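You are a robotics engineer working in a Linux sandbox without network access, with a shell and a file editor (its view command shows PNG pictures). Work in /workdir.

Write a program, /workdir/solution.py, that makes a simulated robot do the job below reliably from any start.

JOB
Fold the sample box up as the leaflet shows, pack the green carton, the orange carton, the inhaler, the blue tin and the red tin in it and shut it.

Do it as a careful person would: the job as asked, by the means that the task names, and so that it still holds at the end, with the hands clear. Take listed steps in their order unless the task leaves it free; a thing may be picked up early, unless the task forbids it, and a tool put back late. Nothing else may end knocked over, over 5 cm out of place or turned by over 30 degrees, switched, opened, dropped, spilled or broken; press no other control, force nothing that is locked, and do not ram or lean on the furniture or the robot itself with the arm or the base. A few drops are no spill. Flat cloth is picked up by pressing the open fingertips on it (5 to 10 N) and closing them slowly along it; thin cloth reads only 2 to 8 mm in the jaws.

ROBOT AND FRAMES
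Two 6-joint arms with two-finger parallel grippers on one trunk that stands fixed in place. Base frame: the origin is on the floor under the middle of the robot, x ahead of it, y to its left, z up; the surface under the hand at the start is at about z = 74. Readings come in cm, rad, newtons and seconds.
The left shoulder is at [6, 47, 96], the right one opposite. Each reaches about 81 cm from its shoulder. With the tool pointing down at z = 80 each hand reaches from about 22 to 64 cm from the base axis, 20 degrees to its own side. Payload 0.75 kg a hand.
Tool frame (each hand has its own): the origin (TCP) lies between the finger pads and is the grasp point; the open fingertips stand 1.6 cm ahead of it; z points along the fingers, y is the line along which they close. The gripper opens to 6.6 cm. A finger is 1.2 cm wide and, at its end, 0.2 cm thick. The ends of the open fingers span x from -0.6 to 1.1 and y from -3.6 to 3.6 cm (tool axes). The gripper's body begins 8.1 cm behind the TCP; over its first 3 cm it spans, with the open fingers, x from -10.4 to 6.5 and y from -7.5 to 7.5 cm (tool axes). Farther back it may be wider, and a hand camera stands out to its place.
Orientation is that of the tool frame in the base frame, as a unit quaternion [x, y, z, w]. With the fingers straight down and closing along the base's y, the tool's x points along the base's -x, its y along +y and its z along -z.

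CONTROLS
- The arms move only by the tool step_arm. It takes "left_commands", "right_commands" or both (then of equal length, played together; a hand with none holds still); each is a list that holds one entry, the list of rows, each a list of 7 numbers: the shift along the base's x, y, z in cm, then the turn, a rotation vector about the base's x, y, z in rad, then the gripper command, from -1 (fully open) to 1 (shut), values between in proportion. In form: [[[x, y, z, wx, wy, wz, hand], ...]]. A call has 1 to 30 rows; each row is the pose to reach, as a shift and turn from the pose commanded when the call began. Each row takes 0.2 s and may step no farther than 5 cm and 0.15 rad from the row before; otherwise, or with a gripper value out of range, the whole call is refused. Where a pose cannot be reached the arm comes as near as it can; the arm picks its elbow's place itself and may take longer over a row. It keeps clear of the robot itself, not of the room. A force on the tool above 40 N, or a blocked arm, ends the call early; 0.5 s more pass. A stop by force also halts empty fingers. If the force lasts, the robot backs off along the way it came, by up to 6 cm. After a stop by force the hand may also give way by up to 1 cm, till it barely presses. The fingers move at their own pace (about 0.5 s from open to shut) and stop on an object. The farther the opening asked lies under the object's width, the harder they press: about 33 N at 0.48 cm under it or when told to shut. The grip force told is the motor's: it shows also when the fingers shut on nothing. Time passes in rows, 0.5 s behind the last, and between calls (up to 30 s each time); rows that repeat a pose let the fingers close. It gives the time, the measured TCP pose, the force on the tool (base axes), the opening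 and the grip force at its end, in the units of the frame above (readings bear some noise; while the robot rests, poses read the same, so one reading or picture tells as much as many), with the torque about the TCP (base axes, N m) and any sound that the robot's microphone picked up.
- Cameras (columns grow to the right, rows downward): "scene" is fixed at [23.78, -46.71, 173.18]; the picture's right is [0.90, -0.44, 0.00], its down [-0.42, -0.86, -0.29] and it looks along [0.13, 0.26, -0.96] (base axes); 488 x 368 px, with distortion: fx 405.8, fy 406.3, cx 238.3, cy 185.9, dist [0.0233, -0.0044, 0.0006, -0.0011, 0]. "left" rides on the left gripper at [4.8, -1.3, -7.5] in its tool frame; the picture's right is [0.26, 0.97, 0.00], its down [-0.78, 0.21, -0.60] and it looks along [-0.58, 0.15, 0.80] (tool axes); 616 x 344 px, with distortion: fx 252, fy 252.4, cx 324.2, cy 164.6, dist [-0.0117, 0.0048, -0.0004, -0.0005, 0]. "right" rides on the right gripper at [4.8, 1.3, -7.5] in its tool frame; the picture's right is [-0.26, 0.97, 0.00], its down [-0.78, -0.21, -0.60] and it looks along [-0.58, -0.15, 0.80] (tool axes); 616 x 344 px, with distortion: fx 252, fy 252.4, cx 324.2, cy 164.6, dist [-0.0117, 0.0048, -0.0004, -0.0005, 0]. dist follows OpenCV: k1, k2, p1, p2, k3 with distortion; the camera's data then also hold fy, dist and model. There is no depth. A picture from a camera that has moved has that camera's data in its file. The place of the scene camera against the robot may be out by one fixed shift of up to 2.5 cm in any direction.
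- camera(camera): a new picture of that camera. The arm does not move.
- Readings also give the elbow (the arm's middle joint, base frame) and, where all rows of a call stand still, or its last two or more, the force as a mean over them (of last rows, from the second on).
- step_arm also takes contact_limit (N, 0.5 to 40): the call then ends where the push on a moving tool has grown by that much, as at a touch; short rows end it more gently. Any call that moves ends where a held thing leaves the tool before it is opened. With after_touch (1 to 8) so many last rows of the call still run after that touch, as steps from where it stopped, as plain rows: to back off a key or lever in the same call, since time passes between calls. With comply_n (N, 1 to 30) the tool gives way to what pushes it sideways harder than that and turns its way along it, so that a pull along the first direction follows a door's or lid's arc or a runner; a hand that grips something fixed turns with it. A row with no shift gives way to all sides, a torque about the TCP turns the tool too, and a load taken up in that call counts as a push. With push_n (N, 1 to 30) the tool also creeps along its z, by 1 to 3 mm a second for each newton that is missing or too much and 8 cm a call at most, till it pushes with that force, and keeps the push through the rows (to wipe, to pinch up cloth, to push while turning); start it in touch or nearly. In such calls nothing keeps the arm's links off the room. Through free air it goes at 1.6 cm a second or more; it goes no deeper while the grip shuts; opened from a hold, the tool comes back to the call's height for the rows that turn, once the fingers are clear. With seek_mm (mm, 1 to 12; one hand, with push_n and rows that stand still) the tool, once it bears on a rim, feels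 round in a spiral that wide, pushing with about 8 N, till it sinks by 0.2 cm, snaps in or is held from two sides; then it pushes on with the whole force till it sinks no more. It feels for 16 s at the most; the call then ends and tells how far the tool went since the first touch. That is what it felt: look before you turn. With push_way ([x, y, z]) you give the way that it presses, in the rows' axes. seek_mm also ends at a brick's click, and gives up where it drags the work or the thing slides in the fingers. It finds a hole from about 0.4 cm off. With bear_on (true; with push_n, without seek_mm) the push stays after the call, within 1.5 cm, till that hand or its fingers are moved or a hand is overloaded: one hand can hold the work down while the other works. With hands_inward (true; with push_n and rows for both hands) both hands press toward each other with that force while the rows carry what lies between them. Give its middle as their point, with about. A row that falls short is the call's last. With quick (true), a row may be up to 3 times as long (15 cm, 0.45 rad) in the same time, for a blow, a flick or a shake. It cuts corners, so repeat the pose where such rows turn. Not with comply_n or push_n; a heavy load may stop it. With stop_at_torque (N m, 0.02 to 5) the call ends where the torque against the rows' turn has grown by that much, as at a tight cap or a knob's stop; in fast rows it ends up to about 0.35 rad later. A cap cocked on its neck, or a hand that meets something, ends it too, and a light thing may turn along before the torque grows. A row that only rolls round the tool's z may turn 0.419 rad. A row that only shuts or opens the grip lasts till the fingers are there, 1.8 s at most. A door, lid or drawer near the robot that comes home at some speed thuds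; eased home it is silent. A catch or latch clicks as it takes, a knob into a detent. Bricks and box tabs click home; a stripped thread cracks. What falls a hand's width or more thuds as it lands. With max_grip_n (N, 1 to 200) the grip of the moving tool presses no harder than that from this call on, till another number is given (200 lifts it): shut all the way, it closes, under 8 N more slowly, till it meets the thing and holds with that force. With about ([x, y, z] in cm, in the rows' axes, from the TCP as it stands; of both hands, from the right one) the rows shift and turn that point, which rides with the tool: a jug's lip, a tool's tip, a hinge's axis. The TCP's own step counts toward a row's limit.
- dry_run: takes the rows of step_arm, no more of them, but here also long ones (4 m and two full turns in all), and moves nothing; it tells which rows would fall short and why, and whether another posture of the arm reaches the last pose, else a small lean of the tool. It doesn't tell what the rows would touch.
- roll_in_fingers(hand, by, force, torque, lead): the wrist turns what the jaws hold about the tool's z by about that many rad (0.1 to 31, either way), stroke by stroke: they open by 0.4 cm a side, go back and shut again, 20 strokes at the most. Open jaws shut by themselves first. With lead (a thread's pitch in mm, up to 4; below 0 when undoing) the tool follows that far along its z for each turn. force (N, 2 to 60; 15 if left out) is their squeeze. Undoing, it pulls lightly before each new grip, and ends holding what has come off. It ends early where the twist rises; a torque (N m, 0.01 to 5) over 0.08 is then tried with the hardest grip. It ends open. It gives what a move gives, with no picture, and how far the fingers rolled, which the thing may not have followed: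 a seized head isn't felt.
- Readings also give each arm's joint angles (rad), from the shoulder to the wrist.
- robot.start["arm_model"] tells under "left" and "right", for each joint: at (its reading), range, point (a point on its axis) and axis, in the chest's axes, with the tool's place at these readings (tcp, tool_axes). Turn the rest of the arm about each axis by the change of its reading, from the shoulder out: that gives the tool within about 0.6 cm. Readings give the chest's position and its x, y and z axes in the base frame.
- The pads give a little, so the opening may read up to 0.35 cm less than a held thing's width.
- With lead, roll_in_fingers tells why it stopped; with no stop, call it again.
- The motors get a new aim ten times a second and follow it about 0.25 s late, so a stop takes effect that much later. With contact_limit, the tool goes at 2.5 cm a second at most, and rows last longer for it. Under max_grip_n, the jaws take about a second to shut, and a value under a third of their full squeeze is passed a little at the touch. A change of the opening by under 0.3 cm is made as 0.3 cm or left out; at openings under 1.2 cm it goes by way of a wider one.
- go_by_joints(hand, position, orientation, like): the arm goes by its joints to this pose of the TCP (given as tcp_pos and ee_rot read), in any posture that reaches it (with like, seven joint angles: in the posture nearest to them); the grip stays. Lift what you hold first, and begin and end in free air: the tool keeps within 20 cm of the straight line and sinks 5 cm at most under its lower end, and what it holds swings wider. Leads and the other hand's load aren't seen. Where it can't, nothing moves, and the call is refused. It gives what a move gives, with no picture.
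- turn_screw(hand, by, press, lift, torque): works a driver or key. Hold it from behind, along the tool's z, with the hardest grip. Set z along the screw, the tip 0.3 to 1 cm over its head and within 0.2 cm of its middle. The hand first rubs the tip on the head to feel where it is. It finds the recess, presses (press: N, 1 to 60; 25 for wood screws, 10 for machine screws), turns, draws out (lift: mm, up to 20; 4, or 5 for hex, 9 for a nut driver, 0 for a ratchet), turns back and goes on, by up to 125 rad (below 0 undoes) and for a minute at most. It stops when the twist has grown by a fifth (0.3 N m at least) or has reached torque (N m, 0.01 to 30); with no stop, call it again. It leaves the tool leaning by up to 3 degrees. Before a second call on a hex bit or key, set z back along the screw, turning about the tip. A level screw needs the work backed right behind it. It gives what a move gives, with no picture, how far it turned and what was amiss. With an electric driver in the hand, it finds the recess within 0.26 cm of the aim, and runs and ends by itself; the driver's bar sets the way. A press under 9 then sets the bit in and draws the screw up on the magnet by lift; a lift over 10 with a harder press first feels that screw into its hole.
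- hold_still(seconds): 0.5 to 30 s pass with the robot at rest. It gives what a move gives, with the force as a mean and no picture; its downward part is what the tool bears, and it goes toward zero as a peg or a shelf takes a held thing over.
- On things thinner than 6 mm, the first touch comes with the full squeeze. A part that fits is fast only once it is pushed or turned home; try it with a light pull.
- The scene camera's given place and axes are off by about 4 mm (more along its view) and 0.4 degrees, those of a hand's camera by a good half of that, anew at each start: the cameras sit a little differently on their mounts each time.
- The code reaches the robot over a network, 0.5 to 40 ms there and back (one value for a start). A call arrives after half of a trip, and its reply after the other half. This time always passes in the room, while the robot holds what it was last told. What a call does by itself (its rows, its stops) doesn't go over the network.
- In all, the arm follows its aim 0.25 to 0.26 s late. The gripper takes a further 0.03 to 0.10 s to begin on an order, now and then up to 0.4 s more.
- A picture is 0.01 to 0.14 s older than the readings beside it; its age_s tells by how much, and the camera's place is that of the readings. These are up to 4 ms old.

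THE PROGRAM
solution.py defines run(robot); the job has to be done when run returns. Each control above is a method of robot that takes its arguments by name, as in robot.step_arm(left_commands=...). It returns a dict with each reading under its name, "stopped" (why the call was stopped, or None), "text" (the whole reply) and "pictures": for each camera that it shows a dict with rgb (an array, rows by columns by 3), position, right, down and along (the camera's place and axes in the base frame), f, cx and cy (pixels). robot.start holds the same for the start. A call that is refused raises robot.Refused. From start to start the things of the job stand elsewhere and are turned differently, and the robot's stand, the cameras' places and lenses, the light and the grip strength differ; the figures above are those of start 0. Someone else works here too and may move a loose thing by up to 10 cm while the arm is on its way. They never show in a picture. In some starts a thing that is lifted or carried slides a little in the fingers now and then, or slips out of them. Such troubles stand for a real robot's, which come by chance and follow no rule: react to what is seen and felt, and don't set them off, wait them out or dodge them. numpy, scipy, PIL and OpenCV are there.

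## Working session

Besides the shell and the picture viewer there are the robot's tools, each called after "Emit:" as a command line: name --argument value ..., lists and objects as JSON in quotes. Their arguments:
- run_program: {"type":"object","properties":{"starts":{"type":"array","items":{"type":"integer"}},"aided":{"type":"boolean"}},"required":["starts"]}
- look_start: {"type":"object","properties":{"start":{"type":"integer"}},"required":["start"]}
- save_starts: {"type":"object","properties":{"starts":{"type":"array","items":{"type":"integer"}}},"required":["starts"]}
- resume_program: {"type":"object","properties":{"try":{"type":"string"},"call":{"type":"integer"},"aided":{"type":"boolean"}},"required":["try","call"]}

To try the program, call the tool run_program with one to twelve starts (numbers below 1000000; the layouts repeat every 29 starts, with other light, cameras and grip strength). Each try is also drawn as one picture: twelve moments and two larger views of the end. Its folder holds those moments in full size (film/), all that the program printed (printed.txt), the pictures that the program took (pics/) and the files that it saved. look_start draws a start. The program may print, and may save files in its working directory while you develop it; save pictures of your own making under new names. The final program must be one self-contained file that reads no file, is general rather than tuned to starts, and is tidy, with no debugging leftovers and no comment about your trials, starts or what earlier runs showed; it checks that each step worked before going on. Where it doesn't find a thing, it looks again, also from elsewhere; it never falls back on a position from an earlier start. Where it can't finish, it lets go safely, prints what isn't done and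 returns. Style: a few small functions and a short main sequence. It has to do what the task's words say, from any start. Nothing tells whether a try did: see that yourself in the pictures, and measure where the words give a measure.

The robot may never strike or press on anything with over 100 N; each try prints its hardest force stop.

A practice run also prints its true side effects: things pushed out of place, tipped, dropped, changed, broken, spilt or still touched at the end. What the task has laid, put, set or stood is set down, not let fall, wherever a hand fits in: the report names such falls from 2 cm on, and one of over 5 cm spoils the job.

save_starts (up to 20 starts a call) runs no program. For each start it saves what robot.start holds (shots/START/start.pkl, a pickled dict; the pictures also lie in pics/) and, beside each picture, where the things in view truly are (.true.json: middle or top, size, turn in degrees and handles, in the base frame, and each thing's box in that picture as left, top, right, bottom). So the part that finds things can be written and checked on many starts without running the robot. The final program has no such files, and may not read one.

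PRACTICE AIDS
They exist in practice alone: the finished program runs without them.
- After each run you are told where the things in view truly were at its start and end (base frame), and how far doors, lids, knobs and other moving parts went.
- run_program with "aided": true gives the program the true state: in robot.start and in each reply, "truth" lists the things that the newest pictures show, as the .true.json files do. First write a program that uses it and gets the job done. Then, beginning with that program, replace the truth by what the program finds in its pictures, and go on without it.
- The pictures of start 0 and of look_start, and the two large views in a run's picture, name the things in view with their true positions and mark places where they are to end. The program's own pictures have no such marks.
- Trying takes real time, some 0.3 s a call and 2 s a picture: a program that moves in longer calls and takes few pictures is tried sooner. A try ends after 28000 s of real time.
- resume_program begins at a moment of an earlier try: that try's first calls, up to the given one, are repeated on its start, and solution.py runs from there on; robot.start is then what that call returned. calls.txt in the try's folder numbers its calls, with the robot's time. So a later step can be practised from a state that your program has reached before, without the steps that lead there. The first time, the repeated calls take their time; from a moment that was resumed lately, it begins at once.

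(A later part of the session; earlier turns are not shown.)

```bash
cd /workdir/dev; python fs.py 080
```

```text
0800     60 far side   1  0.24/0.06 w6.5 g 0 F10 |  0.04/0.16 w6.6 g 0 F 6 | -0.00/0.10 w6.6 g 0 F14 | -0.06/0.35 w6.1 g 8 F18 -> 14
0800    142 near side -1  0.68/0.08 w6.6 g 0 F13 |  0.62/0.07 w6.6 g 1 F17 |  0.61/0.07 w6.6 g 1 F24 |  0.30/0.33 w5.8 g 0 F20 -> 0
0800    177 near side -1  0.68/0.11 w6.6 g 1 F18 | -0.06/0.27 w6.6 g 0 F 3 |  0.31/0.12 w6.5 g 0 F 6 | -0.03/0.35 w6.0 g 8 F21 -> 3
0800    196 near side -1  0.69/0.08 w6.6 g 0 F18 | -0.11/0.24 w6.6 g 0 F 2 |  0.13/0.10 w6.5 g 0 F 8 | -0.22/0.38 w6.1 g10 F22 -> 26
0800    412 top       -1  0.30/0.08 w6.5 g 0 F 8 |  0.17/0.08 w6.6 g 2 F 5 |  0.16/0.12 w6.6 g 1 F13 |  0.02/0.25 w6.0 g10 F18 -> 11
0800    521 front     -1  0.31/0.09 w6.6 g 0 F 9 |  0.27/0.09 w6.6 g 0 F 6 |  0.26/0.12 w6.6 g 0 F12 | -0.09/0.26 w5.8 g 0 F16 -> 0
0800    540 front     -1  0.39/0.09 w6.5 g 0 F11 |  0.36/0.08 w6.6 g 1 F 4 |  0.37/0.09 w6.6 g 1 F11 | -0.18/0.27 w5.9 g 0 F17 -> 20
0800    859 flap       1  0.54/0.07 w6.6 g 0 F13 |  0.22/0.11 w6.6 g 0 F 5 |  0.05/0.08 w6.6 g 0 F16 | -0.05/0.26 w6.0 g 4 F21 -> 0
0800    880 flap       1  0.53/0.11 w6.6 g 0 F12 |  0.38/0.10 w6.6 g 0 F 6 |  0.38/0.08 w6.6 g 0 F14 | -0.03/0.35 w6.0 g 8 F20 -> 5
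0800    899 flap       1  0.53/0.06 w6.6 g 0 F15 |  0.09/0.09 w6.6 g 0 F 5 |  0.07/0.11 w6.6 g 0 F12 | -0.14/0.30 w6.0 g10 F17 -> 31
0800    936 far wing   1  0.14/0.06 w6.5 g 0 F10 |  0.04/0.12 w6.6 g 0 F 5 |  0.02/0.12 w6.6 g 0 F12 | -0.02/0.35 w6.1 g10 F18 -> 29
0800   1008 near wing -1  0.73/0.11 w6.6 g 0 F14 | -0.03/0.29 w6.6 g 0 F 3 |  0.16/0.11 w6.5 g 0 F 6 | -0.06/0.33 w5.9 g 0 F22 -> 1
0800   1027 near wing -1  0.75/0.07 w6.6 g 0 F13 |  0.63/0.08 w6.6 g 1 F15 |  0.65/0.08 w6.6 g 0 F14 | -0.14/0.33 w5.8 g 1 F18 -> 1
0800   1046 near wing -1  0.57/0.12 w6.6 g 0 F10 |  0.03/0.26 w6.6 g 0 F 4 |  0.38/0.15 w6.5 g 0 F 9 | -0.07/0.33 w6.0 g 6 F20 -> 1
0800   1066 near wing -1  0.60/0.11 w6.6 g 1 F14 | -0.03/0.22 w6.6 g 0 F 4 |  0.17/0.09 w6.5 g 0 F 8 |  0.02/0.32 w6.0 g 3 F23 -> 20
08011    61 far side   1  0.25/0.08 w6.5 g 0 F 9 | -0.16/0.10 w6.6 g 0 F 6 | -0.10/0.10 w6.6 g 0 F14 | -0.20/0.21 w6.2 g10 F17 -> 17
08011   154 near side -1  0.42/0.05 w6.6 g 0 F14 |  0.13/0.08 w6.6 g 1 F 3 |  0.04/0.08 w6.5 g 0 F13 | -0.01/0.28 w6.3 g13 F18 -> 14
08011   399 top       -1  0.34/0.07 w6.5 g 0 F 9 |  0.09/0.08 w6.6 g 0 F 7 |  0.06/0.11 w6.6 g 1 F13 |  0.10/0.30 w6.1 g10 F17 -> 13
08011   489 front     -1  0.08/0.06 w6.5 g 0 F 9 | -0.40/0.10 w6.6 g 1 F 6 | -0.37/0.13 w6.5 g 0 F13 | -0.61/0.21 w6.0 g 9 F18 -> 20
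08011   736 flap       1  0.63/0.03 w6.6 g 0 F10 |  0.46/0.01 w6.6 g 0 F11 |  0.35/-0.01 w6.6 g 0 F20 | -0.08/0.30 w6.1 g10 F21 -> 24
08011   791 far wing   1  0.19/0.04 w6.5 g 0 F12 | -0.20/0.10 w6.6 g 0 F 5 | -0.14/0.09 w6.6 g 0 F14 | -0.08/0.30 w6.1 g 9 F19 -> 1
08011   813 far wing   1  0.32/0.06 w6.5 g 0 F10 | -0.10/0.10 w6.6 g 1 F 6 | -0.10/0.07 w6.5 g 0 F17 | -0.17/0.21 w6.1 g 9 F21 -> 18
08011   914 near wing -1  0.46/0.06 w6.6 g 0 F17 |  0.26/0.06 w6.6 g 0 F10 |  0.09/0.06 w6.6 g 0 F13 |  0.02/0.27 w6.1 g10 F19 -> 1
08011   947 near wing -1  0.65/0.05 w6.6 g 0 F15 |  0.02/0.14 w6.6 g 0 F 2 |  0.07/0.09 w6.5 g 0 F14 | -0.03/0.29 w6.2 g 9 F21 -> 30
08014    61 far side   1  0.22/-0.02 w6.5 g 0 F12 | -0.03/-0.09 w6.6 g 0 F 5 |  0.01/-0.08 w6.6 g 0 F12 | -0.03/0.17 w6.1 g10 F22 -> 24
08014   201 near side -1  0.76/0.00 w6.6 g 0 F 4 | -0.13/-0.06 w6.6 g 1 F17 | -0.12/-0.08 w6.6 g 0 F26 | -0.19/0.18 w6.0 g10 F23 -> 22
08014   449 top       -1  0.25/0.03 w6.5 g 0 F10 |  0.05/0.03 w6.6 g 1 F 5 |  0.03/-0.05 w6.6 g 0 F15 | -0.05/0.04 w6.1 g 9 F18 -> 4
08014   471 top       -1  0.24/-0.00 w6.5 g 0 F 9 | -0.06/0.02 w6.6 g 2 F 5 | -0.09/-0.02 w6.6 g 0 F13 | -0.11/0.18 w6.2 g13 F18 -> 6
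08014   524 front     -1  0.29/-0.09 w6.5 g 0 F12 | -0.11/-0.05 w6.6 g 0 F 5 | -0.10/-0.05 w6.6 g 1 F10 | -0.45/0.06 w6.0 g 0 F20 -> 0
08014   543 front     -1  0.30/-0.08 w6.5 g 0 F13 | -0.03/-0.07 w6.6 g 0 F 4 |  0.03/-0.04 w6.6 g 0 F12 | -0.28/0.09 w5.9 g 0 F20 -> -2
08014   563 front     -1  0.19/-0.08 w6.5 g 0 F13 |  0.13/-0.06 w6.6 g 0 F 3 |  0.08/-0.11 w6.6 g 0 F13 |  0.06/0.08 w6.1 g 9 F25 -> 20
08018    62 far side   1  0.38/0.00 w6.6 g 0 F10 |  0.30/0.11 w6.6 g 0 F 5 |  0.17/0.08 w6.6 g 0 F14 | -0.00/0.30 w6.0 g 6 F15 -> 11
08018   173 near side -1  0.55/0.05 w6.6 g 0 F 7 |  0.45/0.09 w6.6 g 0 F11 |  0.49/0.08 w6.6 g 0 F22 |  0.04/0.28 w5.7 g 0 F20 -> 0
08018   192 near side -1  0.49/0.08 w6.5 g 0 F 8 |  0.45/0.10 w6.6 g 1 F11 |  0.45/0.12 w6.6 g 1 F20 |  0.09/0.24 w5.9 g 0 F19 -> 0
08018   210 near side -1  0.46/0.12 w6.5 g 0 F11 |  0.41/0.08 w6.6 g 1 F 8 |  0.36/0.08 w6.6 g 1 F18 |  0.02/0.26 w5.9 g 0 F18 -> 0
08018   229 near side -1  0.47/0.11 w6.5 g 0 F12 |  0.50/0.12 w6.6 g 1 F 7 |  0.48/0.04 w6.6 g 0 F16 |  0.13/0.28 w5.9 g 0 F19 -> 0
08018   248 near side -1  0.49/0.04 w6.6 g 0 F12 |  0.20/0.10 w6.6 g 0 F 7 |  0.18/0.07 w6.6 g 0 F17 | -0.04/0.26 w5.9 g 5 F18 -> 0
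08018   281 near side -1  0.54/0.09 w6.6 g 0 F11 |  0.38/0.12 w6.6 g 0 F 6 |  0.34/0.06 w6.6 g 0 F15 |  0.01/0.28 w5.8 g 0 F17 -> 0
08018   300 near side -1  0.59/0.07 w6.6 g 0 F12 |  0.42/0.08 w6.6 g 1 F 7 |  0.39/0.08 w6.6 g 0 F17 |  0.05/0.30 w5.9 g 0 F18 -> 0
08018   318 near side -1  0.45/0.08 w6.6 g 0 F 9 |  0.48/0.08 w6.6 g 0 F 7 |  0.43/0.05 w6.6 g 0 F18 |  0.13/0.23 w5.8 g 0 F16 -> 0
08018   338 near side -1  0.60/0.08 w6.6 g 0 F11 |  0.53/0.08 w6.6 g 0 F 8 |  0.51/0.07 w6.6 g 0 F18 |  0.16/0.28 w5.8 g 0 F15 -> 0
08021    62 far side   1  0.33/0.07 w6.5 g 0 F10 | -0.03/0.19 w6.6 g 0 F 5 | -0.10/0.15 w6.6 g 0 F16 |  0.02/0.37 w6.2 g10 F18 -> 15
08021   177 near side -1  0.58/0.15 w6.5 g 0 F 7 | -0.07/0.22 w6.6 g 1 F 4 | -0.02/0.16 w6.5 g 0 F21 | -0.09/0.43 w6.1 g10 F22 -> 0
08021   197 near side -1  0.58/0.14 w6.6 g 0 F10 |  0.03/0.24 w6.6 g 0 F 4 | -0.03/0.18 w6.5 g 0 F16 | -0.07/0.38 w6.1 g10 F21 -> 19
08021   435 top       -1  0.47/0.27 w6.5 g 0 F10 | -0.08/0.21 w6.6 g 0 F 6 | -0.05/0.25 w6.6 g 0 F17 | -0.11/0.36 w6.1 g 8 F17 -> 13
08021   454 top       -1  0.47/0.27 w6.5 g 0 F 9 | -0.03/0.28 w6.6 g 1 F 5 |  0.01/0.24 w6.6 g 0 F16 | -0.27/0.35 w5.9 g 1 F17 -> 23
08021   528 front     -1  -> -1
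08021   534 front     -1  0.53/0.68 w6.6 g 0 F 7 |  0.50/0.47 w6.6 g 0 F 8 |  0.50/0.45 w6.6 g 0 F17 |  0.42/0.46 w5.8 g 2 F14 -> 0
08021   554 front     -1  0.57/0.56 w6.6 g 0 F 8 |  0.52/0.51 w6.6 g 0 F 8 |  0.58/0.47 w6.6 g 0 F18 |  0.48/0.47 w5.9 g 1 F17 -> 0
08021   575 front     -1  0.51/0.50 w6.6 g 0 F 7 |  0.51/0.52 w6.6 g 0 F 6 |  0.48/0.45 w6.6 g 0 F16 |  0.58/0.48 w5.8 g 1 F16 -> 0
08021   594 front     -1  0.45/0.48 w6.6 g 0 F10 |  0.42/0.41 w6.6 g 0 F 8 |  0.41/0.50 w6.6 g 0 F15 |  0.40/0.43 w5.8 g 1 F14 -> 0
08021   614 front     -1  0.46/0.50 w6.6 g 0 F 7 |  0.35/0.42 w6.6 g 0 F 7 |  0.47/0.49 w6.6 g 0 F15 |  0.47/0.46 w5.9 g 1 F16 -> 0
08021   633 front     -1  0.36/0.50 w6.6 g 0 F 7 |  0.47/0.47 w6.6 g 0 F 7 |  0.45/0.46 w6.6 g 0 F15 |  0.51/0.51 w5.8 g 1 F16 -> 0
08021   652 front     -1  0.53/0.44 w6.6 g 0 F 9 |  0.45/0.45 w6.6 g 0 F 9 |  0.45/0.48 w6.6 g 0 F16 |  0.48/0.41 w5.8 g 1 F16 -> 0
08021   672 front     -1  0.39/0.47 w6.6 g 0 F 8 |  0.39/0.42 w6.6 g 0 F 8 |  0.34/0.45 w6.6 g 0 F16 |  0.35/0.46 w5.8 g 0 F16 -> 0
08025    81 near side -1  0.75/0.05 w6.6 g 0 F15 |  0.09/0.08 w6.6 g 0 F 4 |  0.05/0.06 w6.5 g 0 F12 |  0.11/0.25 w6.1 g10 F20 -> 2
08025   100 near side -1  0.75/0.08 w6.6 g 0 F15 |  0.02/0.25 w6.6 g 0 F 2 |  0.28/0.09 w6.5 g 0 F10 | -0.03/0.32 w6.1 g 9 F20 -> 18
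08025   211 far side   1  0.38/0.08 w6.5 g 0 F11 |  0.03/0.11 w6.6 g 0 F 7 | -0.05/-0.02 w6.6 g 0 F13 | -0.05/0.32 w6.1 g10 F16 -> 14
08025   441 top       -1  0.32/0.11 w6.6 g 0 F 8 |  0.12/0.13 w6.6 g 0 F 6 |  0.11/0.02 w6.6 g 0 F13 | -0.05/0.22 w6.0 g 6 F17 -> 12
08025   567 front     -1  0.34/0.07 w6.5 g 0 F10 |  0.29/0.06 w6.6 g 1 F 4 |  0.25/0.10 w6.6 g 0 F12 | -0.16/0.18 w5.7 g 0 F17 -> 0
08025   585 front     -1  0.56/0.06 w6.6 g 0 F10 |  0.56/0.13 w6.6 g 0 F 5 |  0.51/0.08 w6.6 g 0 F10 |  0.13/0.15 w5.7 g 0 F17 -> 21
08025   767 flap       1  0.53/-0.08 w6.6 g 0 F12 |  0.51/-0.00 w6.6 g 0 F 7 |  0.45/-0.08 w6.6 g 0 F12 |  0.14/0.21 w6.1 g10 F16 -> 1
08025   789 flap       1  0.54/0.02 w6.6 g 0 F12 |  0.53/-0.02 w6.6 g 0 F 6 |  0.52/-0.01 w6.6 g 0 F 9 |  0.05/0.20 w5.9 g 5 F18 -> 2
08025   807 flap       1  0.45/-0.01 w6.6 g 0 F12 |  0.00/0.01 w6.6 g 1 F 5 |  0.03/-0.04 w6.6 g 0 F14 | -0.01/0.24 w6.4 g11 F17 -> 31
08025   848 far wing   1  0.14/0.01 w6.5 g 0 F 9 |  0.08/-0.02 w6.6 g 2 F 6 | -0.00/-0.09 w6.6 g 0 F15 | -0.02/0.23 w6.2 g 9 F17 -> 18
08025   912 near wing -1  0.72/0.03 w6.6 g 1 F18 | -0.10/0.26 w6.6 g 1 F 1 |  0.43/0.07 w6.5 g 0 F 6 | -0.11/0.26 w6.0 g 8 F20 -> 1
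08025   931 near wing -1  0.56/0.06 w6.6 g 1 F18 |  0.05/0.25 w6.6 g 0 F 2 |  0.29/0.06 w6.5 g 0 F 8 | -0.12/0.26 w6.1 g10 F22 -> 24
0803     61 far side   1  0.42/0.14 w6.5 g 0 F10 |  0.05/0.20 w6.6 g 0 F 6 |  0.10/0.24 w6.6 g 0 F16 | -0.01/0.37 w6.1 g 9 F17 -> 18
0803    157 near side -1  0.69/0.13 w6.6 g 0 F13 |  0.04/0.14 w6.6 g 0 F 3 |  0.01/0.11 w6.5 g 0 F14 | -0.13/0.34 w6.1 g 8 F20 -> 24
0803    376 top       -1  0.30/0.14 w6.5 g 0 F11 |  0.08/0.12 w6.6 g 0 F 7 |  0.15/0.13 w6.6 g 0 F12 |  0.12/0.24 w6.1 g 9 F18 -> 8
0803    398 top       -1  0.26/0.08 w6.5 g 0 F12 |  0.04/0.11 w6.6 g 0 F 5 |  0.01/0.12 w6.6 g 0 F14 | -0.01/0.33 w6.2 g12 F18 -> 18
0803    469 front     -1  0.61/0.43 w6.6 g 0 F 7 |  0.59/0.29 w6.6 g 0 F 7 |  0.60/0.33 w6.6 g 0 F16 |  0.56/0.37 w5.8 g 1 F15 -> 0
0803    488 front     -1  0.50/0.41 w6.6 g 0 F 7 |  0.48/0.35 w6.6 g 0 F 9 |  0.51/0.35 w6.6 g 0 F17 |  0.47/0.32 w5.8 g 1 F16 -> 0
0803    509 front     -1  0.50/0.39 w6.6 g 0 F 8 |  0.55/0.34 w6.6 g 0 F 7 |  0.49/0.31 w6.6 g 0 F16 |  0.57/0.39 w6.0 g 0 F16 -> 0
0803    528 front     -1  0.53/0.31 w6.6 g 0 F 6 |  0.45/0.33 w6.6 g 0 F 6 |  0.53/0.31 w6.6 g 0 F16 |  0.53/0.37 w5.8 g 2 F15 -> 0
0803    549 front     -1  0.53/0.36 w6.6 g 0 F 7 |  0.51/0.40 w6.6 g 1 F 8 |  0.46/0.37 w6.6 g 0 F19 |  0.53/0.30 w5.9 g 0 F15 -> 0
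0803    570 front     -1  0.53/0.39 w6.6 g 0 F 7 |  0.47/0.33 w6.6 g 0 F 7 |  0.50/0.29 w6.6 g 0 F16 |  0.43/0.35 w5.8 g 2 F16 -> 0
0803    590 front     -1  0.60/0.35 w6.6 g 0 F 8 |  0.62/0.34 w6.6 g 0 F 8 |  0.64/0.35 w6.6 g 0 F15 |  0.77/0.29 w6.0 g 1 F15 -> 0
0803    611 front     -1  0.51/0.38 w6.6 g 0 F 6 |  0.46/0.32 w6.6 g 0 F 8 |  0.46/0.26 w6.6 g 0 F19 |  0.50/0.30 w5.8 g 1 F15 -> 0
0803    632 front     -1  0.40/0.40 w6.6 g 0 F 7 |  0.37/0.35 w6.6 g 0 F 8 |  0.38/0.33 w6.6 g 0 F19 |  0.40/0.34 w5.8 g 2 F16 -> 0
0805     62 far side   1  0.30/0.11 w6.5 g 0 F 8 |  0.17/0.14 w6.6 g 0 F 6 |  0.14/0.10 w6.6 g 0 F15 |  0.05/0.33 w6.2 g11 F17 -> 17
0805    159 near side -1  0.65/0.12 w6.6 g 0 F13 | -0.11/0.14 w6.6 g 0 F 4 | -0.16/0.14 w6.5 g 0 F17 | -0.18/0.35 w6.1 g 8 F17 -> 17
0805    360 top       -1  0.40/0.20 w6.6 g 0 F 8 |  0.02/0.18 w6.6 g 1 F 7 |  0.00/0.19 w6.6 g 0 F15 |  0.08/0.35 w6.2 g11 F17 -> 8
0805    380 top       -1  0.27/0.18 w6.5 g 0 F10 |  0.02/0.21 w6.6 g 0 F 6 |  0.03/0.17 w6.6 g 0 F15 | -0.10/0.30 w6.1 g 7 F17 -> 19
0805    471 front     -1  0.38/0.12 w6.6 g 0 F11 |  0.06/0.14 w6.6 g 0 F 5 |  0.02/0.07 w6.6 g 0 F12 | -0.36/0.25 w5.7 g 0 F20 -> 16
0805    676 flap       1  0.39/-0.08 w6.6 g 0 F14 |  0.34/-0.00 w6.6 g 0 F 5 |  0.34/-0.03 w6.6 g 0 F12 |  0.08/0.15 w6.0 g 6 F19 -> 4
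0805    696 flap       1  0.53/-0.03 w6.6 g 0 F14 |  0.61/-0.06 w6.6 g 0 F 6 |  0.53/-0.01 w6.6 g 0 F14 |  0.04/0.15 w5.8 g 2 F17 -> 28
0805    732 far wing   1  0.19/-0.03 w6.5 g 0 F12 |  0.09/-0.06 w6.6 g 0 F 5 |  0.10/-0.05 w6.5 g 0 F16 |  0.01/0.25 w6.2 g10 F17 -> 13
0805    832 near wing -1  0.72/0.02 w6.6 g 0 F14 | -0.17/0.12 w6.6 g 0 F 4 | -0.18/0.00 w6.5 g 0 F15 | -0.20/0.21 w6.1 g 8 F20 -> 24
```

```bash
cd /workdir/dev; python cl.py 080_start14 450 510 'top' | grep -v "travel\|land\|stroke " | cut -c1-170; echo; python cl.py 080_start11 400 490 'top' | grep -v "travel\|land\|stroke "| cut -c1-170
```

```text
458.0 r press n5 push=4 (-0.9 0.1 0.6) (5.6 0.1 0.0) w6.51 g0 F(0 1 10) [38.1 -32.0 -1.7 t0]  
459.1 r press n3 push=4 (-1.2 0.2 0.6) (5.4 0.1 0.0) w6.60 g1 F(9 -5 5) [38.0 -32.3 -1.1 t0] NBE=66 
460.0 r press n2  (-1.2 0.2 0.5) (5.4 0.1 -0.0) w6.57 g0 F(6 -4 15) [38.0 -32.3 -1.1 t0]  
462.2 r press n8 push=15 max_=11 (-0.8 0.2 0.2) (5.3 0.2 0.0) w6.08 g9 F(6 -3 18) [38.0 -32.3 -1.1 t0]  
465.9 r press n15 push=15 (-0.1 0.4 0.8) (0.8 0.3 1.7) w1.30 g0 F(-1 -1 3) [37.8 -32.4 -1.1 t0] top=4 inner=4 NFE=72 
468.2 r press n9 push=3 max_=200 (-0.8 -0.0 0.8) (5.8 -0.1 1.0) w6.57 g0 F(-5 6 2) [37.9 -32.5 -1.1 t0]  
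476.9 r press n5 push=4 (-0.9 0.2 0.6) (5.6 0.1 0.0) w6.51 g0 F(-3 4 9) [37.9 -32.5 -1.1 t0]  
478.1 r press n3 push=4 (-1.3 0.3 0.6) (5.3 0.3 0.0) w6.60 g2 F(9 -6 5) [37.9 -32.6 -1.1 t0]  
479.0 r press n2  (-1.3 0.3 0.6) (5.3 0.3 -0.0) w6.57 g0 F(6 -4 13) [37.9 -32.6 -1.1 t0]  
481.2 r press n8 push=15 max_=11 (-0.9 0.3 0.3) (5.2 0.3 0.2) w6.17 g13 F(5 -2 18) [37.9 -32.6 -1.1 t0] top=5 inner=5 
484.7 r press n15 push=15 (0.2 0.3 0.4) (3.5 0.3 3.9) w4.80 g8 F(3 0 17) [37.8 -33.3 -1.1 t0] top=16 inner=40 
487.1 r press n9 push=3 max_=200 (0.1 0.1 0.4) (6.5 0.1 0.7) w6.35 g0 F(-6 5 2) [37.7 -33.7 -1.1 t0] top=6 inner=17 
495.8 r press n5 push=4 (-1.2 0.3 0.2) (5.2 0.3 0.1) w6.39 g0 F(-2 1 12) [37.7 -33.7 -1.1 t0]  
496.7 r press n2  (-1.1 0.3 0.2) (5.3 0.2 0.1) w6.39 g1 F(2 -2 21) [37.7 -33.7 -1.1 t0]  
498.3 r press n5 push=15 max_=11 (-1.2 0.3 0.2) (4.9 0.3 0.3) w6.04 g0 F(4 -4 17) [37.7 -33.7 -1.1 t0] top=7 
501.8 r press n15 push=15 (-0.6 0.5 0.4) (0.9 0.4 2.0) w2.20 g0 F(0 -1 13) [37.7 -33.7 -1.1 t0] top=18 inner=98 
504.2 r press n9 push=3 max_=200 (-0.9 0.4 0.5) (5.7 0.4 0.8) w6.57 g0 F(-5 5 1) [37.6 -34.1 -1.1 t0] top=8 inner=48 

407.4 r press n5 push=4 (-0.8 0.1 0.6) (5.7 0.1 0.1) w6.52 g0 F(-3 0 9) [41.7 -23.5 -12.1 t0]  
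408.6 r press n3 push=4 (-1.2 0.1 0.7) (5.4 0.1 0.1) w6.61 g0 F(14 -9 7) [41.5 -23.9 -11.5 t0]  
409.5 r press n2  (-1.2 0.1 0.7) (5.4 0.1 0.1) w6.61 g1 F(3 -1 13) [41.5 -23.9 -11.5 t0]  
412.2 r press n8 push=15 max_=11 (-0.7 0.1 0.3) (5.4 0.1 0.3) w6.13 g10 F(10 -5 17) [41.5 -24.1 -11.5 t0] top=2 
414.6 r press n15 push=15 (0.1 0.1 0.6) (2.8 0.0 3.4) w3.89 g0 F(-3 2 -1) [41.4 -24.5 -11.0 t0] top=13 STOP
416.8 r press n8 push=3 max_=200 (-0.1 -0.4 0.5) (6.5 -0.4 0.8) w6.61 g0 F(-10 6 2) [41.5 -24.5 -11.5 t0] NFE=67 
425.7 r press n5 push=4 (-0.8 -0.0 0.4) (5.8 -0.0 0.3) w6.61 g0 F(-3 2 11) [41.5 -24.5 -11.5 t0]  
426.6 r press n2  (-0.9 0.0 0.3) (5.8 -0.0 0.2) w6.61 g0 F(-4 3 19) [41.5 -24.5 -11.5 t0]  
428.2 r press n5 push=15 max_=11 (-0.8 0.0 0.4) (5.4 0.0 0.4) w6.13 g7 F(6 -3 16) [41.5 -24.5 -11.5 t0]  
431.7 r press n15 push=15 (0.1 -0.1 0.5) (3.5 -0.1 4.1) w4.90 g9 F(3 -3 18) [41.4 -25.0 -11.0 t0] top=47 inner=14 NBE=64 
434.1 r press n9 push=3 max_=200 (-0.1 -0.1 0.4) (6.5 -0.1 0.7) w6.61 g0 F(-9 7 2) [41.2 -25.2 -11.0 t0] top=21 inner=1 
443.1 r press n5 push=4 (-1.3 0.1 0.4) (5.3 0.0 0.2) w6.61 g0 F(-7 5 9) [41.2 -25.2 -11.0 t0]  
444.0 r press n2  (-1.2 0.1 0.3) (5.4 0.0 0.2) w6.61 g0 F(-2 0 20) [41.2 -25.2 -11.0 t0]  
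445.5 r press n5 push=15 max_=11 (-1.3 0.1 0.3) (4.8 0.1 0.4) w6.08 g7 F(8 -5 16) [41.2 -25.2 -11.0 t0] inner=2 
449.0 r press n15 push=15 (0.1 0.2 0.6) (3.1 0.1 3.9) w4.45 g9 F(3 -1 18) [41.0 -26.0 -11.0 t0] top=60 inner=12 FBE=69 
451.4 r press n9 push=3 max_=200 (-0.1 0.2 0.3) (6.4 0.1 0.6) w6.44 g0 F(-8 7 3) [40.8 -26.2 -10.4 t0] top=30 inner=2 
460.3 r press n5 push=4 (-1.5 0.1 0.3) (5.0 0.1 0.2) w6.47 g1 F(1 -1 13) [40.7 -26.7 -10.4 t0]  
461.2 r press n2  (-1.5 0.1 0.3) (5.0 0.1 0.2) w6.47 g1 F(-0 -1 20) [40.7 -26.7 -10.4 t0]  
462.9 r press n5 push=15 max_=11 (-1.5 0.0 0.3) (4.6 0.0 0.4) w6.08 g2 F(6 -5 18) [40.7 -26.7 -10.4 t0] top=28 
466.7 r press n15 push=15 (-0.4 0.3 0.6) (-0.2 0.3 0.8) w0.25 g13 F(-3 1 13) [40.6 -26.8 -10.4 t0] top=123 inner=10 FS=79 FFE=79 NFE=79 
469.2 r press n9 push=3 max_=200 (-0.5 0.4 0.3) (6.1 0.4 0.6) w6.58 g0 F(-7 7 2) [40.4 -27.1 -10.4 t0] top=61 inner=3 FS=78 FFE=67 NFE=68 
478.1 r press n5 push=4 (-3.8 0.2 0.3) (2.8 0.2 0.2) w6.61 g0 F(-3 2 10) [40.4 -27.1 -10.4 t0]  
479.0 r press n2  (-3.7 0.1 0.3) (2.9 0.2 0.2) w6.61 g1 F(-0 -1 22) [40.4 -27.1 -10.4 t0]  
480.6 r press n5 push=15 max_=11 (-3.7 0.0 0.4) (2.1 0.1 0.5) w5.85 g0 F(6 -5 17) [40.4 -27.1 -10.4 t0]  
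484.1 r press n15 push=15 (-2.9 0.2 0.6) (-2.2 0.2 1.3) w1.01 g14 F(-2 2 15) [40.4 -27.1 -9.7 t0] top=152 inner=5 FFE=93 NS=78 NFE=93 
486.4 r press n9 push=3 max_=200 (-2.9 0.1 0.6) (3.7 0.0 0.9) w6.58 g0 F(-6 5 3) [40.1 -27.5 -9.7 t0] top=77 inner=3 FS=77 FFE=67 NS=77 NFE=68 
```

```bash
cd /workdir/dev; python cl.py 080_start11 566 735 | grep " l " | cut -c1-170 | awk '{print}' | head -120
```

```text
577.1 l travel n7  (-0.0 8.9 9.7) (-0.0 13.8 5.3) w6.61 g0 F(3 -0 3) [34.9 -11.9 -9.7 t0]  
577.9 l settle n1  (-0.2 8.8 9.8) (-0.2 13.8 5.4) w6.61 g0 F(2 -2 -5) [34.9 -11.9 -9.7 t0]  
578.6 l settle n1  (0.0 8.9 10.0) (0.0 13.8 5.6) w6.61 g0 F(5 -3 -4) [34.9 -11.9 -9.7 t0]  
580.1 l follow n5  (-0.0 5.7 6.5) (0.0 10.6 2.1) w6.61 g0 F(-6 5 4) [34.9 -11.9 -9.7 t0]  
580.9 l follow n1  (0.1 5.6 6.3) (0.1 10.5 1.9) w6.61 g0 F(-6 6 3) [34.9 -11.9 -9.7 t0]  
582.0 l follow n3  (0.2 4.1 7.8) (0.1 9.0 3.3) w6.61 g0 F(-8 8 2) [34.9 -11.9 -9.7 t0] front=63 FS=74 FFE=80 NFE=78 
582.7 l follow n1  (0.4 3.9 7.9) (0.3 8.8 3.4) w6.61 g0 F(-9 9 2) [34.9 -11.9 -9.7 t0] front=68 FFE=82 NS=69 NFE=82 
583.4 l follow n1  (0.3 3.8 7.9) (0.2 8.7 3.4) w6.61 g0 F(-6 7 2) [34.9 -11.9 -9.7 t0]  
584.4 l follow n2  (0.3 3.0 8.3) (0.3 7.8 3.7) w6.61 g0 F(-8 11 5) [34.9 -11.9 -9.7 t0] front=84 top=59 FFE=99 NS=70 NFE=102 
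585.1 l follow n1  (0.3 2.8 8.3) (0.2 7.6 3.7) w6.61 g0 F(-8 12 4) [34.9 -11.9 -9.7 t0] front=87 top=58 FFE=103 NFE=105 
585.8 l follow n1  (0.3 2.8 8.3) (0.3 7.5 3.7) w6.61 g0 F(-6 11 4) [34.9 -11.9 -9.7 t0] front=88 FFE=104 NFE=107 
587.2 l follow n3  (0.0 3.4 7.5) (-0.1 7.3 3.4) w5.66 g1 F(4 1 -2) [34.9 -11.9 -9.7 t0] front=92 top=55 FFE=108 NS=72 NFE=111 
588.0 l follow n1  (-0.0 3.4 7.5) (-0.1 7.3 3.4) w5.66 g1 F(5 -2 -4) [34.9 -11.9 -9.7 t0] front=91 top=56 NFE=110 
588.7 l follow n1  (0.1 3.4 7.6) (-0.1 7.4 3.5) w5.66 g1 F(5 -1 -4) [34.9 -11.9 -9.7 t0] front=90 top=57 FFE=107 NFE=109 
590.4 l follow n3  (0.1 2.7 7.2) (0.0 7.1 4.0) w5.43 g1 F(-9 13 3) [34.9 -11.9 -9.7 t0] front=94 top=59 FFE=112 NS=75 NFE=115 
591.1 l follow n1  (0.1 2.7 7.2) (0.0 7.1 4.0) w5.46 g1 F(-2 8 5) [34.9 -11.9 -9.7 t0]  
591.9 l follow n1  (0.1 2.7 7.1) (0.1 7.1 3.9) w5.46 g1 F(2 2 7) [34.9 -11.9 -9.7 t0] inner=3 NS=76 NFE=116 
593.0 l follow n3  (0.2 2.4 6.5) (0.2 7.2 4.0) w5.38 g0 F(2 2 -2) [34.9 -11.9 -9.7 t0] front=93 top=66 inner=6 FFE=115 NS=80 NFE=117 
594.3 l follow n1  (0.2 2.5 6.5) (0.2 7.1 4.1) w5.24 g3 F(-3 7 -1) [34.9 -11.9 -9.7 t0] top=67 inner=5 
595.0 l follow n1  (0.2 2.5 6.5) (0.2 7.1 4.1) w5.24 g3 F(0 3 4) [34.9 -11.9 -9.7 t0]  
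596.7 l follow n3  (0.4 2.5 5.9) (0.3 7.2 4.0) w5.07 g5 F(-12 18 22) [35.0 -12.1 -10.4 t0] top=57 inner=26 FFE=116 NS=82 
597.4 l follow n1  (0.3 2.4 5.7) (0.3 7.2 3.9) w5.10 g5 F(-6 12 24) [35.0 -12.1 -10.4 t0] top=58 NFE=118 
598.1 l follow n1  (0.3 2.5 5.7) (0.3 7.2 3.8) w5.10 g6 F(-5 11 27) [35.0 -12.1 -10.4 t0] inner=27 NS=83 
599.3 l follow n3  (0.5 2.7 5.5) (0.4 7.4 4.0) w5.01 g2 F(5 -6 1) [35.1 -12.2 -10.4 t0] front=91 top=70 inner=21 FFE=106 NS=86 NFE=108 STOP
600.2 l let_go n2 max_=200 (0.6 1.8 6.1) (0.5 8.0 4.0) w6.55 g1 F(-5 8 -0) [35.1 -12.2 -10.4 t0] front=80 top=72 inner=14 FFE=88 NS=84 NFE=90 
600.9 l let_go n1  (1.0 1.2 9.1) (0.9 7.3 7.0) w6.50 g0 F(1 -1 -4) [35.2 -12.2 -11.0 t0] front=59 top=68 FFE=83 NS=81 NFE=82 
602.3 l let_go n4  (0.9 1.3 17.2) (0.8 7.5 15.1) w6.50 g0 F(1 -2 -4) [35.1 -12.3 -10.4 t0] front=52 FS=78 FFE=78 NS=78 NFE=78 
613.8 l travel n11  (-0.7 11.3 16.3) (-0.7 15.8 11.6) w6.50 g0 F(1 0 3) [35.1 -12.3 -10.4 t0]  
625.9 l travel n7  (0.2 8.7 10.8) (0.2 13.5 6.4) w6.50 g0 F(2 0 3) [35.0 -12.4 -10.4 t0]  
626.6 l settle n1  (0.2 8.6 10.9) (0.2 13.4 6.5) w6.50 g0 F(-8 5 1) [35.0 -12.4 -10.4 t0]  
627.4 l settle n1  (-0.0 8.6 10.7) (0.0 13.4 6.3) w6.50 g0 F(2 -0 2) [35.0 -12.4 -10.4 t0]  
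628.1 l settle n1  (0.2 8.6 10.7) (0.2 13.4 6.3) w6.50 g0 F(-7 6 2) [35.0 -12.4 -10.4 t0]  
628.8 l settle n1  (-0.1 8.6 10.5) (0.0 13.5 6.1) w6.50 g0 F(1 -1 4) [35.0 -12.4 -10.4 t0]  
630.4 l follow n5  (0.3 5.4 6.9) (0.3 10.2 2.5) w6.50 g0 F(-6 6 4) [35.0 -12.4 -10.4 t0]  
631.1 l follow n1  (0.4 5.4 6.8) (0.4 10.2 2.5) w6.50 g0 F(-3 3 3) [35.0 -12.4 -10.4 t0]  
631.8 l follow n1  (0.3 5.2 6.9) (0.3 10.0 2.5) w6.50 g0 F(1 0 1) [35.0 -12.4 -10.4 t0]  
633.0 l follow n3  (0.1 4.3 7.6) (0.1 9.1 3.2) w6.52 g0 F(-8 7 2) [35.0 -12.4 -10.4 t0] front=62 FS=76 FFE=81 NFE=81 
633.8 l follow n1  (0.2 4.0 7.7) (0.2 8.8 3.3) w6.55 g1 F(-10 10 1) [35.0 -12.4 -10.4 t0] front=67 FFE=82 NFE=82 
634.5 l follow n1  (0.2 4.0 7.8) (0.2 8.8 3.3) w6.52 g0 F(-6 6 -0) [35.0 -12.4 -10.4 t0]  
635.4 l follow n2  (0.4 3.1 8.4) (0.3 7.8 3.7) w6.58 g2 F(-10 11 2) [35.0 -12.4 -10.4 t0] front=84 top=58 inner=13 FFE=99 NFE=99 
636.2 l follow n1  (0.4 2.9 8.4) (0.3 7.6 3.8) w6.55 g2 F(-10 12 2) [35.0 -12.4 -10.4 t0] front=87 top=57 FS=77 FFE=103 NFE=103 
636.9 l follow n1  (0.4 2.9 8.3) (0.3 7.6 3.7) w6.55 g2 F(-10 11 2) [35.0 -12.4 -11.0 t0] front=88 FFE=104 NFE=104 
638.1 l follow n3  (0.3 3.6 7.6) (0.2 7.5 3.6) w5.57 g1 F(8 -4 -4) [35.0 -12.4 -11.0 t0] top=55 FS=78 FFE=101 NFE=101 
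638.8 l follow n1  (0.3 3.8 7.5) (0.2 7.6 3.5) w5.60 g1 F(9 -4 -5) [35.0 -12.4 -11.0 t0] front=86 FFE=99 NFE=100 
639.5 l follow n1  (0.3 3.8 7.5) (0.2 7.7 3.4) w5.60 g1 F(8 -3 -6) [35.0 -12.4 -11.0 t0] NFE=99 
640.8 l follow n3  (0.3 2.9 7.2) (0.1 7.4 3.9) w5.60 g2 F(-10 12 2) [35.0 -12.4 -11.0 t0] front=90 FS=79 FFE=103 NFE=103 
641.5 l follow n1  (0.3 2.9 7.2) (0.1 7.4 3.9) w5.60 g1 F(-7 9 4) [35.0 -12.4 -11.0 t0]  
642.2 l follow n1  (0.3 2.8 7.1) (0.2 7.3 3.8) w5.60 g1 F(-0 4 5) [35.0 -12.4 -11.0 t0] front=92 top=54 FS=80 FFE=106 NFE=106 
643.8 l follow n3  (0.4 2.6 6.3) (0.3 7.3 3.9) w5.32 g1 F(1 2 -2) [35.0 -12.4 -11.0 t0] top=56 inner=21 FS=82 FFE=107 NFE=107 
644.5 l follow n1  (0.5 2.6 6.4) (0.4 7.3 3.9) w5.38 g2 F(3 -0 -1) [35.0 -12.4 -11.0 t0] top=57 inner=19 
645.2 l follow n1  (0.5 2.5 6.3) (0.4 7.2 3.8) w5.38 g3 F(6 -2 4) [35.0 -12.4 -11.0 t0] top=58 FFE=108 NFE=108 
646.4 l follow n3  (0.6 2.5 5.5) (0.5 7.3 3.6) w5.07 g3 F(-10 17 20) [35.0 -12.4 -11.0 t0] top=45 inner=45 FFE=106 NFE=106 
647.1 l follow n1  (0.6 2.6 5.5) (0.6 7.3 3.6) w5.07 g3 F(-4 10 22) [35.0 -12.4 -11.0 t0] top=46 
647.8 l follow n1  (0.7 2.6 5.4) (0.6 7.4 3.5) w5.10 g3 F(-2 8 22) [35.0 -12.5 -11.0 t0] top=47 inner=46 FS=83 
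649.0 l follow n3  (0.6 2.7 5.0) (0.5 7.3 3.6) w4.76 g7 F(-11 20 26) [35.0 -12.5 -11.0 t0] top=36 inner=65 FFE=104 NFE=104 
649.8 l follow n1  (0.6 2.8 4.8) (0.5 7.4 3.4) w4.76 g6 F(-4 9 28) [35.0 -12.5 -11.0 t0] top=37 FS=84 
650.5 l follow n1  (0.6 2.8 4.7) (0.6 7.3 3.4) w4.76 g6 F(-5 12 30) [35.0 -12.5 -11.0 t0] front=91 top=38 inner=66 FFE=103 NFE=103 
651.6 l follow n2  (-0.2 4.0 1.0) (-0.3 7.7 0.3) w3.78 g2 F(-3 4 3) [35.1 -12.4 -11.0 t0] front=88 top=87 inner=62 FS=89 FFE=90 NFE=90 STOP
652.8 l let_go n2 max_=200 (-0.2 2.9 1.5) (-0.3 8.1 0.5) w5.29 g0 F(-2 1 -1) [35.1 -12.4 -11.0 t0] front=87 top=85 inner=47 FFE=89 NFE=89 
653.5 l let_go n1  (0.1 2.7 3.7) (-0.0 7.9 2.6) w5.32 g1 F(1 0 -8) [35.1 -12.4 -11.0 t1] front=77 top=72 inner=37 back=1 FS=88 FFE=88 NFE=88 
654.9 l let_go n4  (0.1 2.1 12.8) (-0.0 7.1 11.6) w5.21 g0 F(1 -1 -5) [35.3 -12.2 -10.4 t0] front=52 top=59 inner=33 FS=79 NFE=79 
665.3 l travel n12  (-0.7 11.5 16.2) (-0.8 16.1 11.5) w6.61 g0 F(2 -0 4) [35.3 -12.2 -10.4 t0]  
677.8 l travel n7  (-0.1 8.4 11.1) (-0.1 13.3 6.6) w6.61 g0 F(1 -1 3) [35.3 -12.2 -10.4 t0]  
678.5 l settle n1  (0.0 8.3 10.8) (0.0 13.2 6.4) w6.61 g0 F(-8 6 2) [35.3 -12.2 -10.4 t0]  
679.2 l settle n1  (0.1 8.4 10.6) (0.1 13.3 6.2) w6.61 g0 F(-8 5 2) [35.3 -12.2 -10.4 t0]  
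680.7 l follow n5  (0.3 5.2 7.1) (0.3 10.1 2.7) w6.61 g0 F(-6 6 4) [35.3 -12.2 -10.4 t0]  
681.5 l follow n1  (0.4 5.1 7.0) (0.4 10.0 2.6) w6.61 g0 F(-3 4 4) [35.3 -12.2 -10.4 t0]  
682.2 l follow n1  (0.4 5.1 7.0) (0.4 9.9 2.5) w6.61 g0 F(3 -2 2) [35.3 -12.2 -10.4 t0]  
683.4 l follow n3  (-0.2 4.2 7.3) (-0.2 9.0 2.8) w6.61 g0 F(-8 7 2) [35.3 -12.2 -10.4 t0] front=59 FS=77 FFE=80 NFE=80 
684.1 l follow n1  (-0.1 4.0 7.5) (-0.1 8.9 3.0) w6.61 g0 F(-9 10 2) [35.3 -12.2 -10.4 t0] front=63 top=59 FFE=83 NFE=83 
684.8 l follow n1  (0.1 3.8 7.8) (0.1 8.7 3.3) w6.61 g0 F(-9 9 1) [35.3 -12.2 -10.4 t0] front=68 top=58 inner=32 FFE=87 NFE=88 
685.7 l follow n2  (0.3 2.9 8.3) (0.2 7.7 3.7) w6.61 g0 F(-10 11 3) [35.3 -12.2 -10.4 t0] front=85 top=51 inner=31 FS=78 FFE=102 NFE=103 
686.4 l follow n1  (0.3 2.9 8.2) (0.3 7.6 3.6) w6.61 g0 F(-6 9 1) [35.3 -12.2 -10.4 t0] front=86 FFE=103 NFE=104 
687.2 l follow n1  (0.4 2.9 8.2) (0.2 7.6 3.6) w6.61 g0 F(-6 10 1) [35.3 -12.2 -10.4 t0]  
688.5 l follow n3  (0.4 3.5 7.8) (0.3 7.4 3.7) w5.66 g1 F(3 1 -4) [35.3 -12.2 -10.4 t0] front=90 top=49 FS=79 FFE=105 NFE=105 
689.4 l follow n1  (0.3 3.5 7.7) (0.2 7.4 3.6) w5.66 g1 F(9 -3 -3) [35.3 -12.2 -10.4 t0] front=89 FFE=103 NFE=104 
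690.1 l follow n1  (0.3 3.6 7.7) (0.2 7.5 3.6) w5.66 g1 F(11 -6 -6) [35.3 -12.2 -10.4 t0] front=88 FFE=101 NFE=102 
691.8 l follow n3  (0.3 2.9 7.0) (0.2 7.3 3.9) w5.43 g1 F(-5 8 4) [35.3 -12.2 -10.4 t0] front=92 FS=81 FFE=104 NFE=105 
692.5 l follow n1  (0.2 2.8 7.0) (0.1 7.2 3.9) w5.43 g2 F(1 3 5) [35.3 -12.2 -10.4 t0]  
693.3 l follow n1  (0.3 2.8 6.9) (0.2 7.2 3.7) w5.43 g1 F(3 2 4) [35.3 -12.2 -10.4 t0]  
694.4 l follow n3  (0.3 2.5 6.0) (0.2 7.4 3.5) w5.43 g1 F(4 3 -4) [35.3 -12.2 -10.4 t0] top=46 inner=38 FS=82 FFE=102 NFE=103 
695.7 l follow n1  (0.3 2.6 5.9) (0.2 7.3 3.5) w5.26 g4 F(8 -3 -1) [35.3 -12.2 -10.4 t0] NFE=102 
696.5 l follow n1  (0.3 2.6 5.9) (0.2 7.3 3.4) w5.26 g3 F(7 -2 1) [35.3 -12.2 -10.4 t0] top=47 
698.1 l follow n3  (0.4 2.6 5.2) (0.3 7.3 3.4) w5.04 g4 F(-5 12 12) [35.3 -12.2 -10.4 t0] top=37 inner=61 FFE=100 NFE=100 
698.9 l follow n1  (0.4 2.6 5.0) (0.3 7.3 3.2) w5.04 g3 F(1 6 13) [35.3 -12.2 -10.4 t0] top=39 FS=83 
699.6 l follow n1  (0.5 2.6 5.0) (0.4 7.3 3.2) w5.04 g3 F(0 6 16) [35.3 -12.2 -10.4 t0] front=91 inner=62 
700.9 l follow n3  (-0.5 3.3 2.2) (-0.6 7.5 1.1) w4.40 g2 F(-3 8 4) [35.3 -12.3 -10.4 t0] front=87 top=77 inner=57 FS=88 FFE=89 NFE=89 
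701.7 l follow n1  (-0.6 3.2 2.3) (-0.7 7.5 1.2) w4.40 g1 F(-4 10 2) [35.3 -12.3 -10.4 t0] NS=88 
702.4 l follow n1  (-0.6 3.2 2.2) (-0.7 7.5 1.2) w4.42 g2 F(-7 14 1) [35.3 -12.3 -10.4 t0] top=78 inner=56 
704.4 l follow n2  (-0.6 3.8 1.7) (-0.7 7.4 1.2) w3.64 g6 F(-7 13 4) [35.4 -12.3 -11.0 t0] front=88 top=87 inner=57 NS=89 
705.1 l follow n1  (-0.6 3.9 1.7) (-0.7 7.4 1.2) w3.61 g4 F(-9 17 1) [35.4 -12.3 -11.0 t0] top=88 FFE=90 NFE=90 
705.8 l follow n1  (-0.6 3.9 1.6) (-0.7 7.5 1.1) w3.61 g5 F(-13 21 -0) [35.4 -12.3 -11.0 t0]  
707.3 l follow n2  (-0.5 3.6 1.5) (-0.6 7.5 1.3) w3.86 g5 F(-13 20 3) [35.4 -12.4 -11.0 t0] top=87 inner=54 FFE=89 NFE=89 
708.0 l follow n1  (-0.5 3.5 1.4) (-0.6 7.4 1.3) w3.89 g6 F(-15 23 4) [35.5 -12.4 -11.0 t0] FFE=90 NFE=90 
709.4 l follow n2  (-0.1 3.9 1.0) (-0.2 7.4 1.1) w3.47 g3 F(-1 4 1) [35.5 -12.4 -11.0 t0] front=89 top=93 FS=90 STOP
710.8 l follow n2  (-0.1 3.8 0.7) (-0.1 7.4 0.7) w3.61 g2 F(6 -9 1) [35.5 -12.4 -11.0 t0] front=88 top=92 inner=53 FS=89 
711.6 l follow n1  (-0.1 3.8 0.6) (-0.1 7.5 0.6) w3.64 g2 F(12 -18 -0) [35.5 -12.4 -11.0 t0]  
712.9 l follow n2  (0.1 5.0 1.9) (0.1 7.4 1.8) w2.46 g2 F(4 -4 -8) [35.5 -12.4 -11.0 t0] front=89 top=97 inner=60 FS=90 
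713.6 l follow n1  (0.1 5.0 1.9) (0.1 7.4 1.8) w2.46 g3 F(7 -9 -7) [35.5 -12.4 -11.0 t0]  
716.4 l follow n11 max_=200 (0.0 5.5 1.9) (-0.0 7.4 1.8) w1.90 g28 F(8 -11 -0) [35.5 -12.5 -11.5 t0] top=88 inner=74 FS=89 
717.9 l follow n5  (0.1 5.9 2.2) (0.1 7.4 1.9) w1.51 g33 F(5 -6 1) [35.5 -12.5 -11.5 t0] top=78 inner=90 
719.4 l follow n5  (0.1 5.9 1.9) (0.0 7.4 1.9) w1.51 g33 F(-11 17 12) [35.5 -12.5 -11.5 t0] front=90 top=76 inner=92 FS=88 
721.0 l follow n5  (0.1 6.2 2.0) (0.1 7.4 1.8) w1.18 g33 F(7 -8 3) [35.5 -12.5 -11.5 t0] top=70 inner=107 
722.8 l follow n5  (0.2 6.4 1.8) (0.2 7.4 1.8) w0.92 g27 F(-9 14 16) [35.5 -12.5 -11.5 t0] inner=109 
724.3 l follow n5  (0.1 6.1 1.8) (0.1 7.3 1.5) w1.29 g31 F(11 -12 2) [35.5 -12.4 -11.5 t0] top=74 inner=105 
725.8 l follow n5  (0.2 6.5 1.5) (0.2 7.4 1.5) w0.84 g32 F(-9 15 20) [35.4 -12.4 -11.0 t0] top=82 inner=99 FS=89 
726.8 l let_go n2 max_=200 (-0.2 5.8 0.5) (-0.2 8.1 0.4) w2.30 g0 F(9 -12 -1) [35.4 -12.4 -11.0 t0] inner=97 
727.6 l let_go n1  (-0.9 5.8 0.6) (-0.9 8.1 0.5) w2.30 g0 F(9 -13 -6) [35.4 -12.4 -11.0 t0]  
728.9 l let_go n4  (-1.1 5.7 8.4) (-1.1 8.0 8.3) w2.30 g0 F(2 -3 -5) [35.4 -12.4 -11.0 t0]  
```

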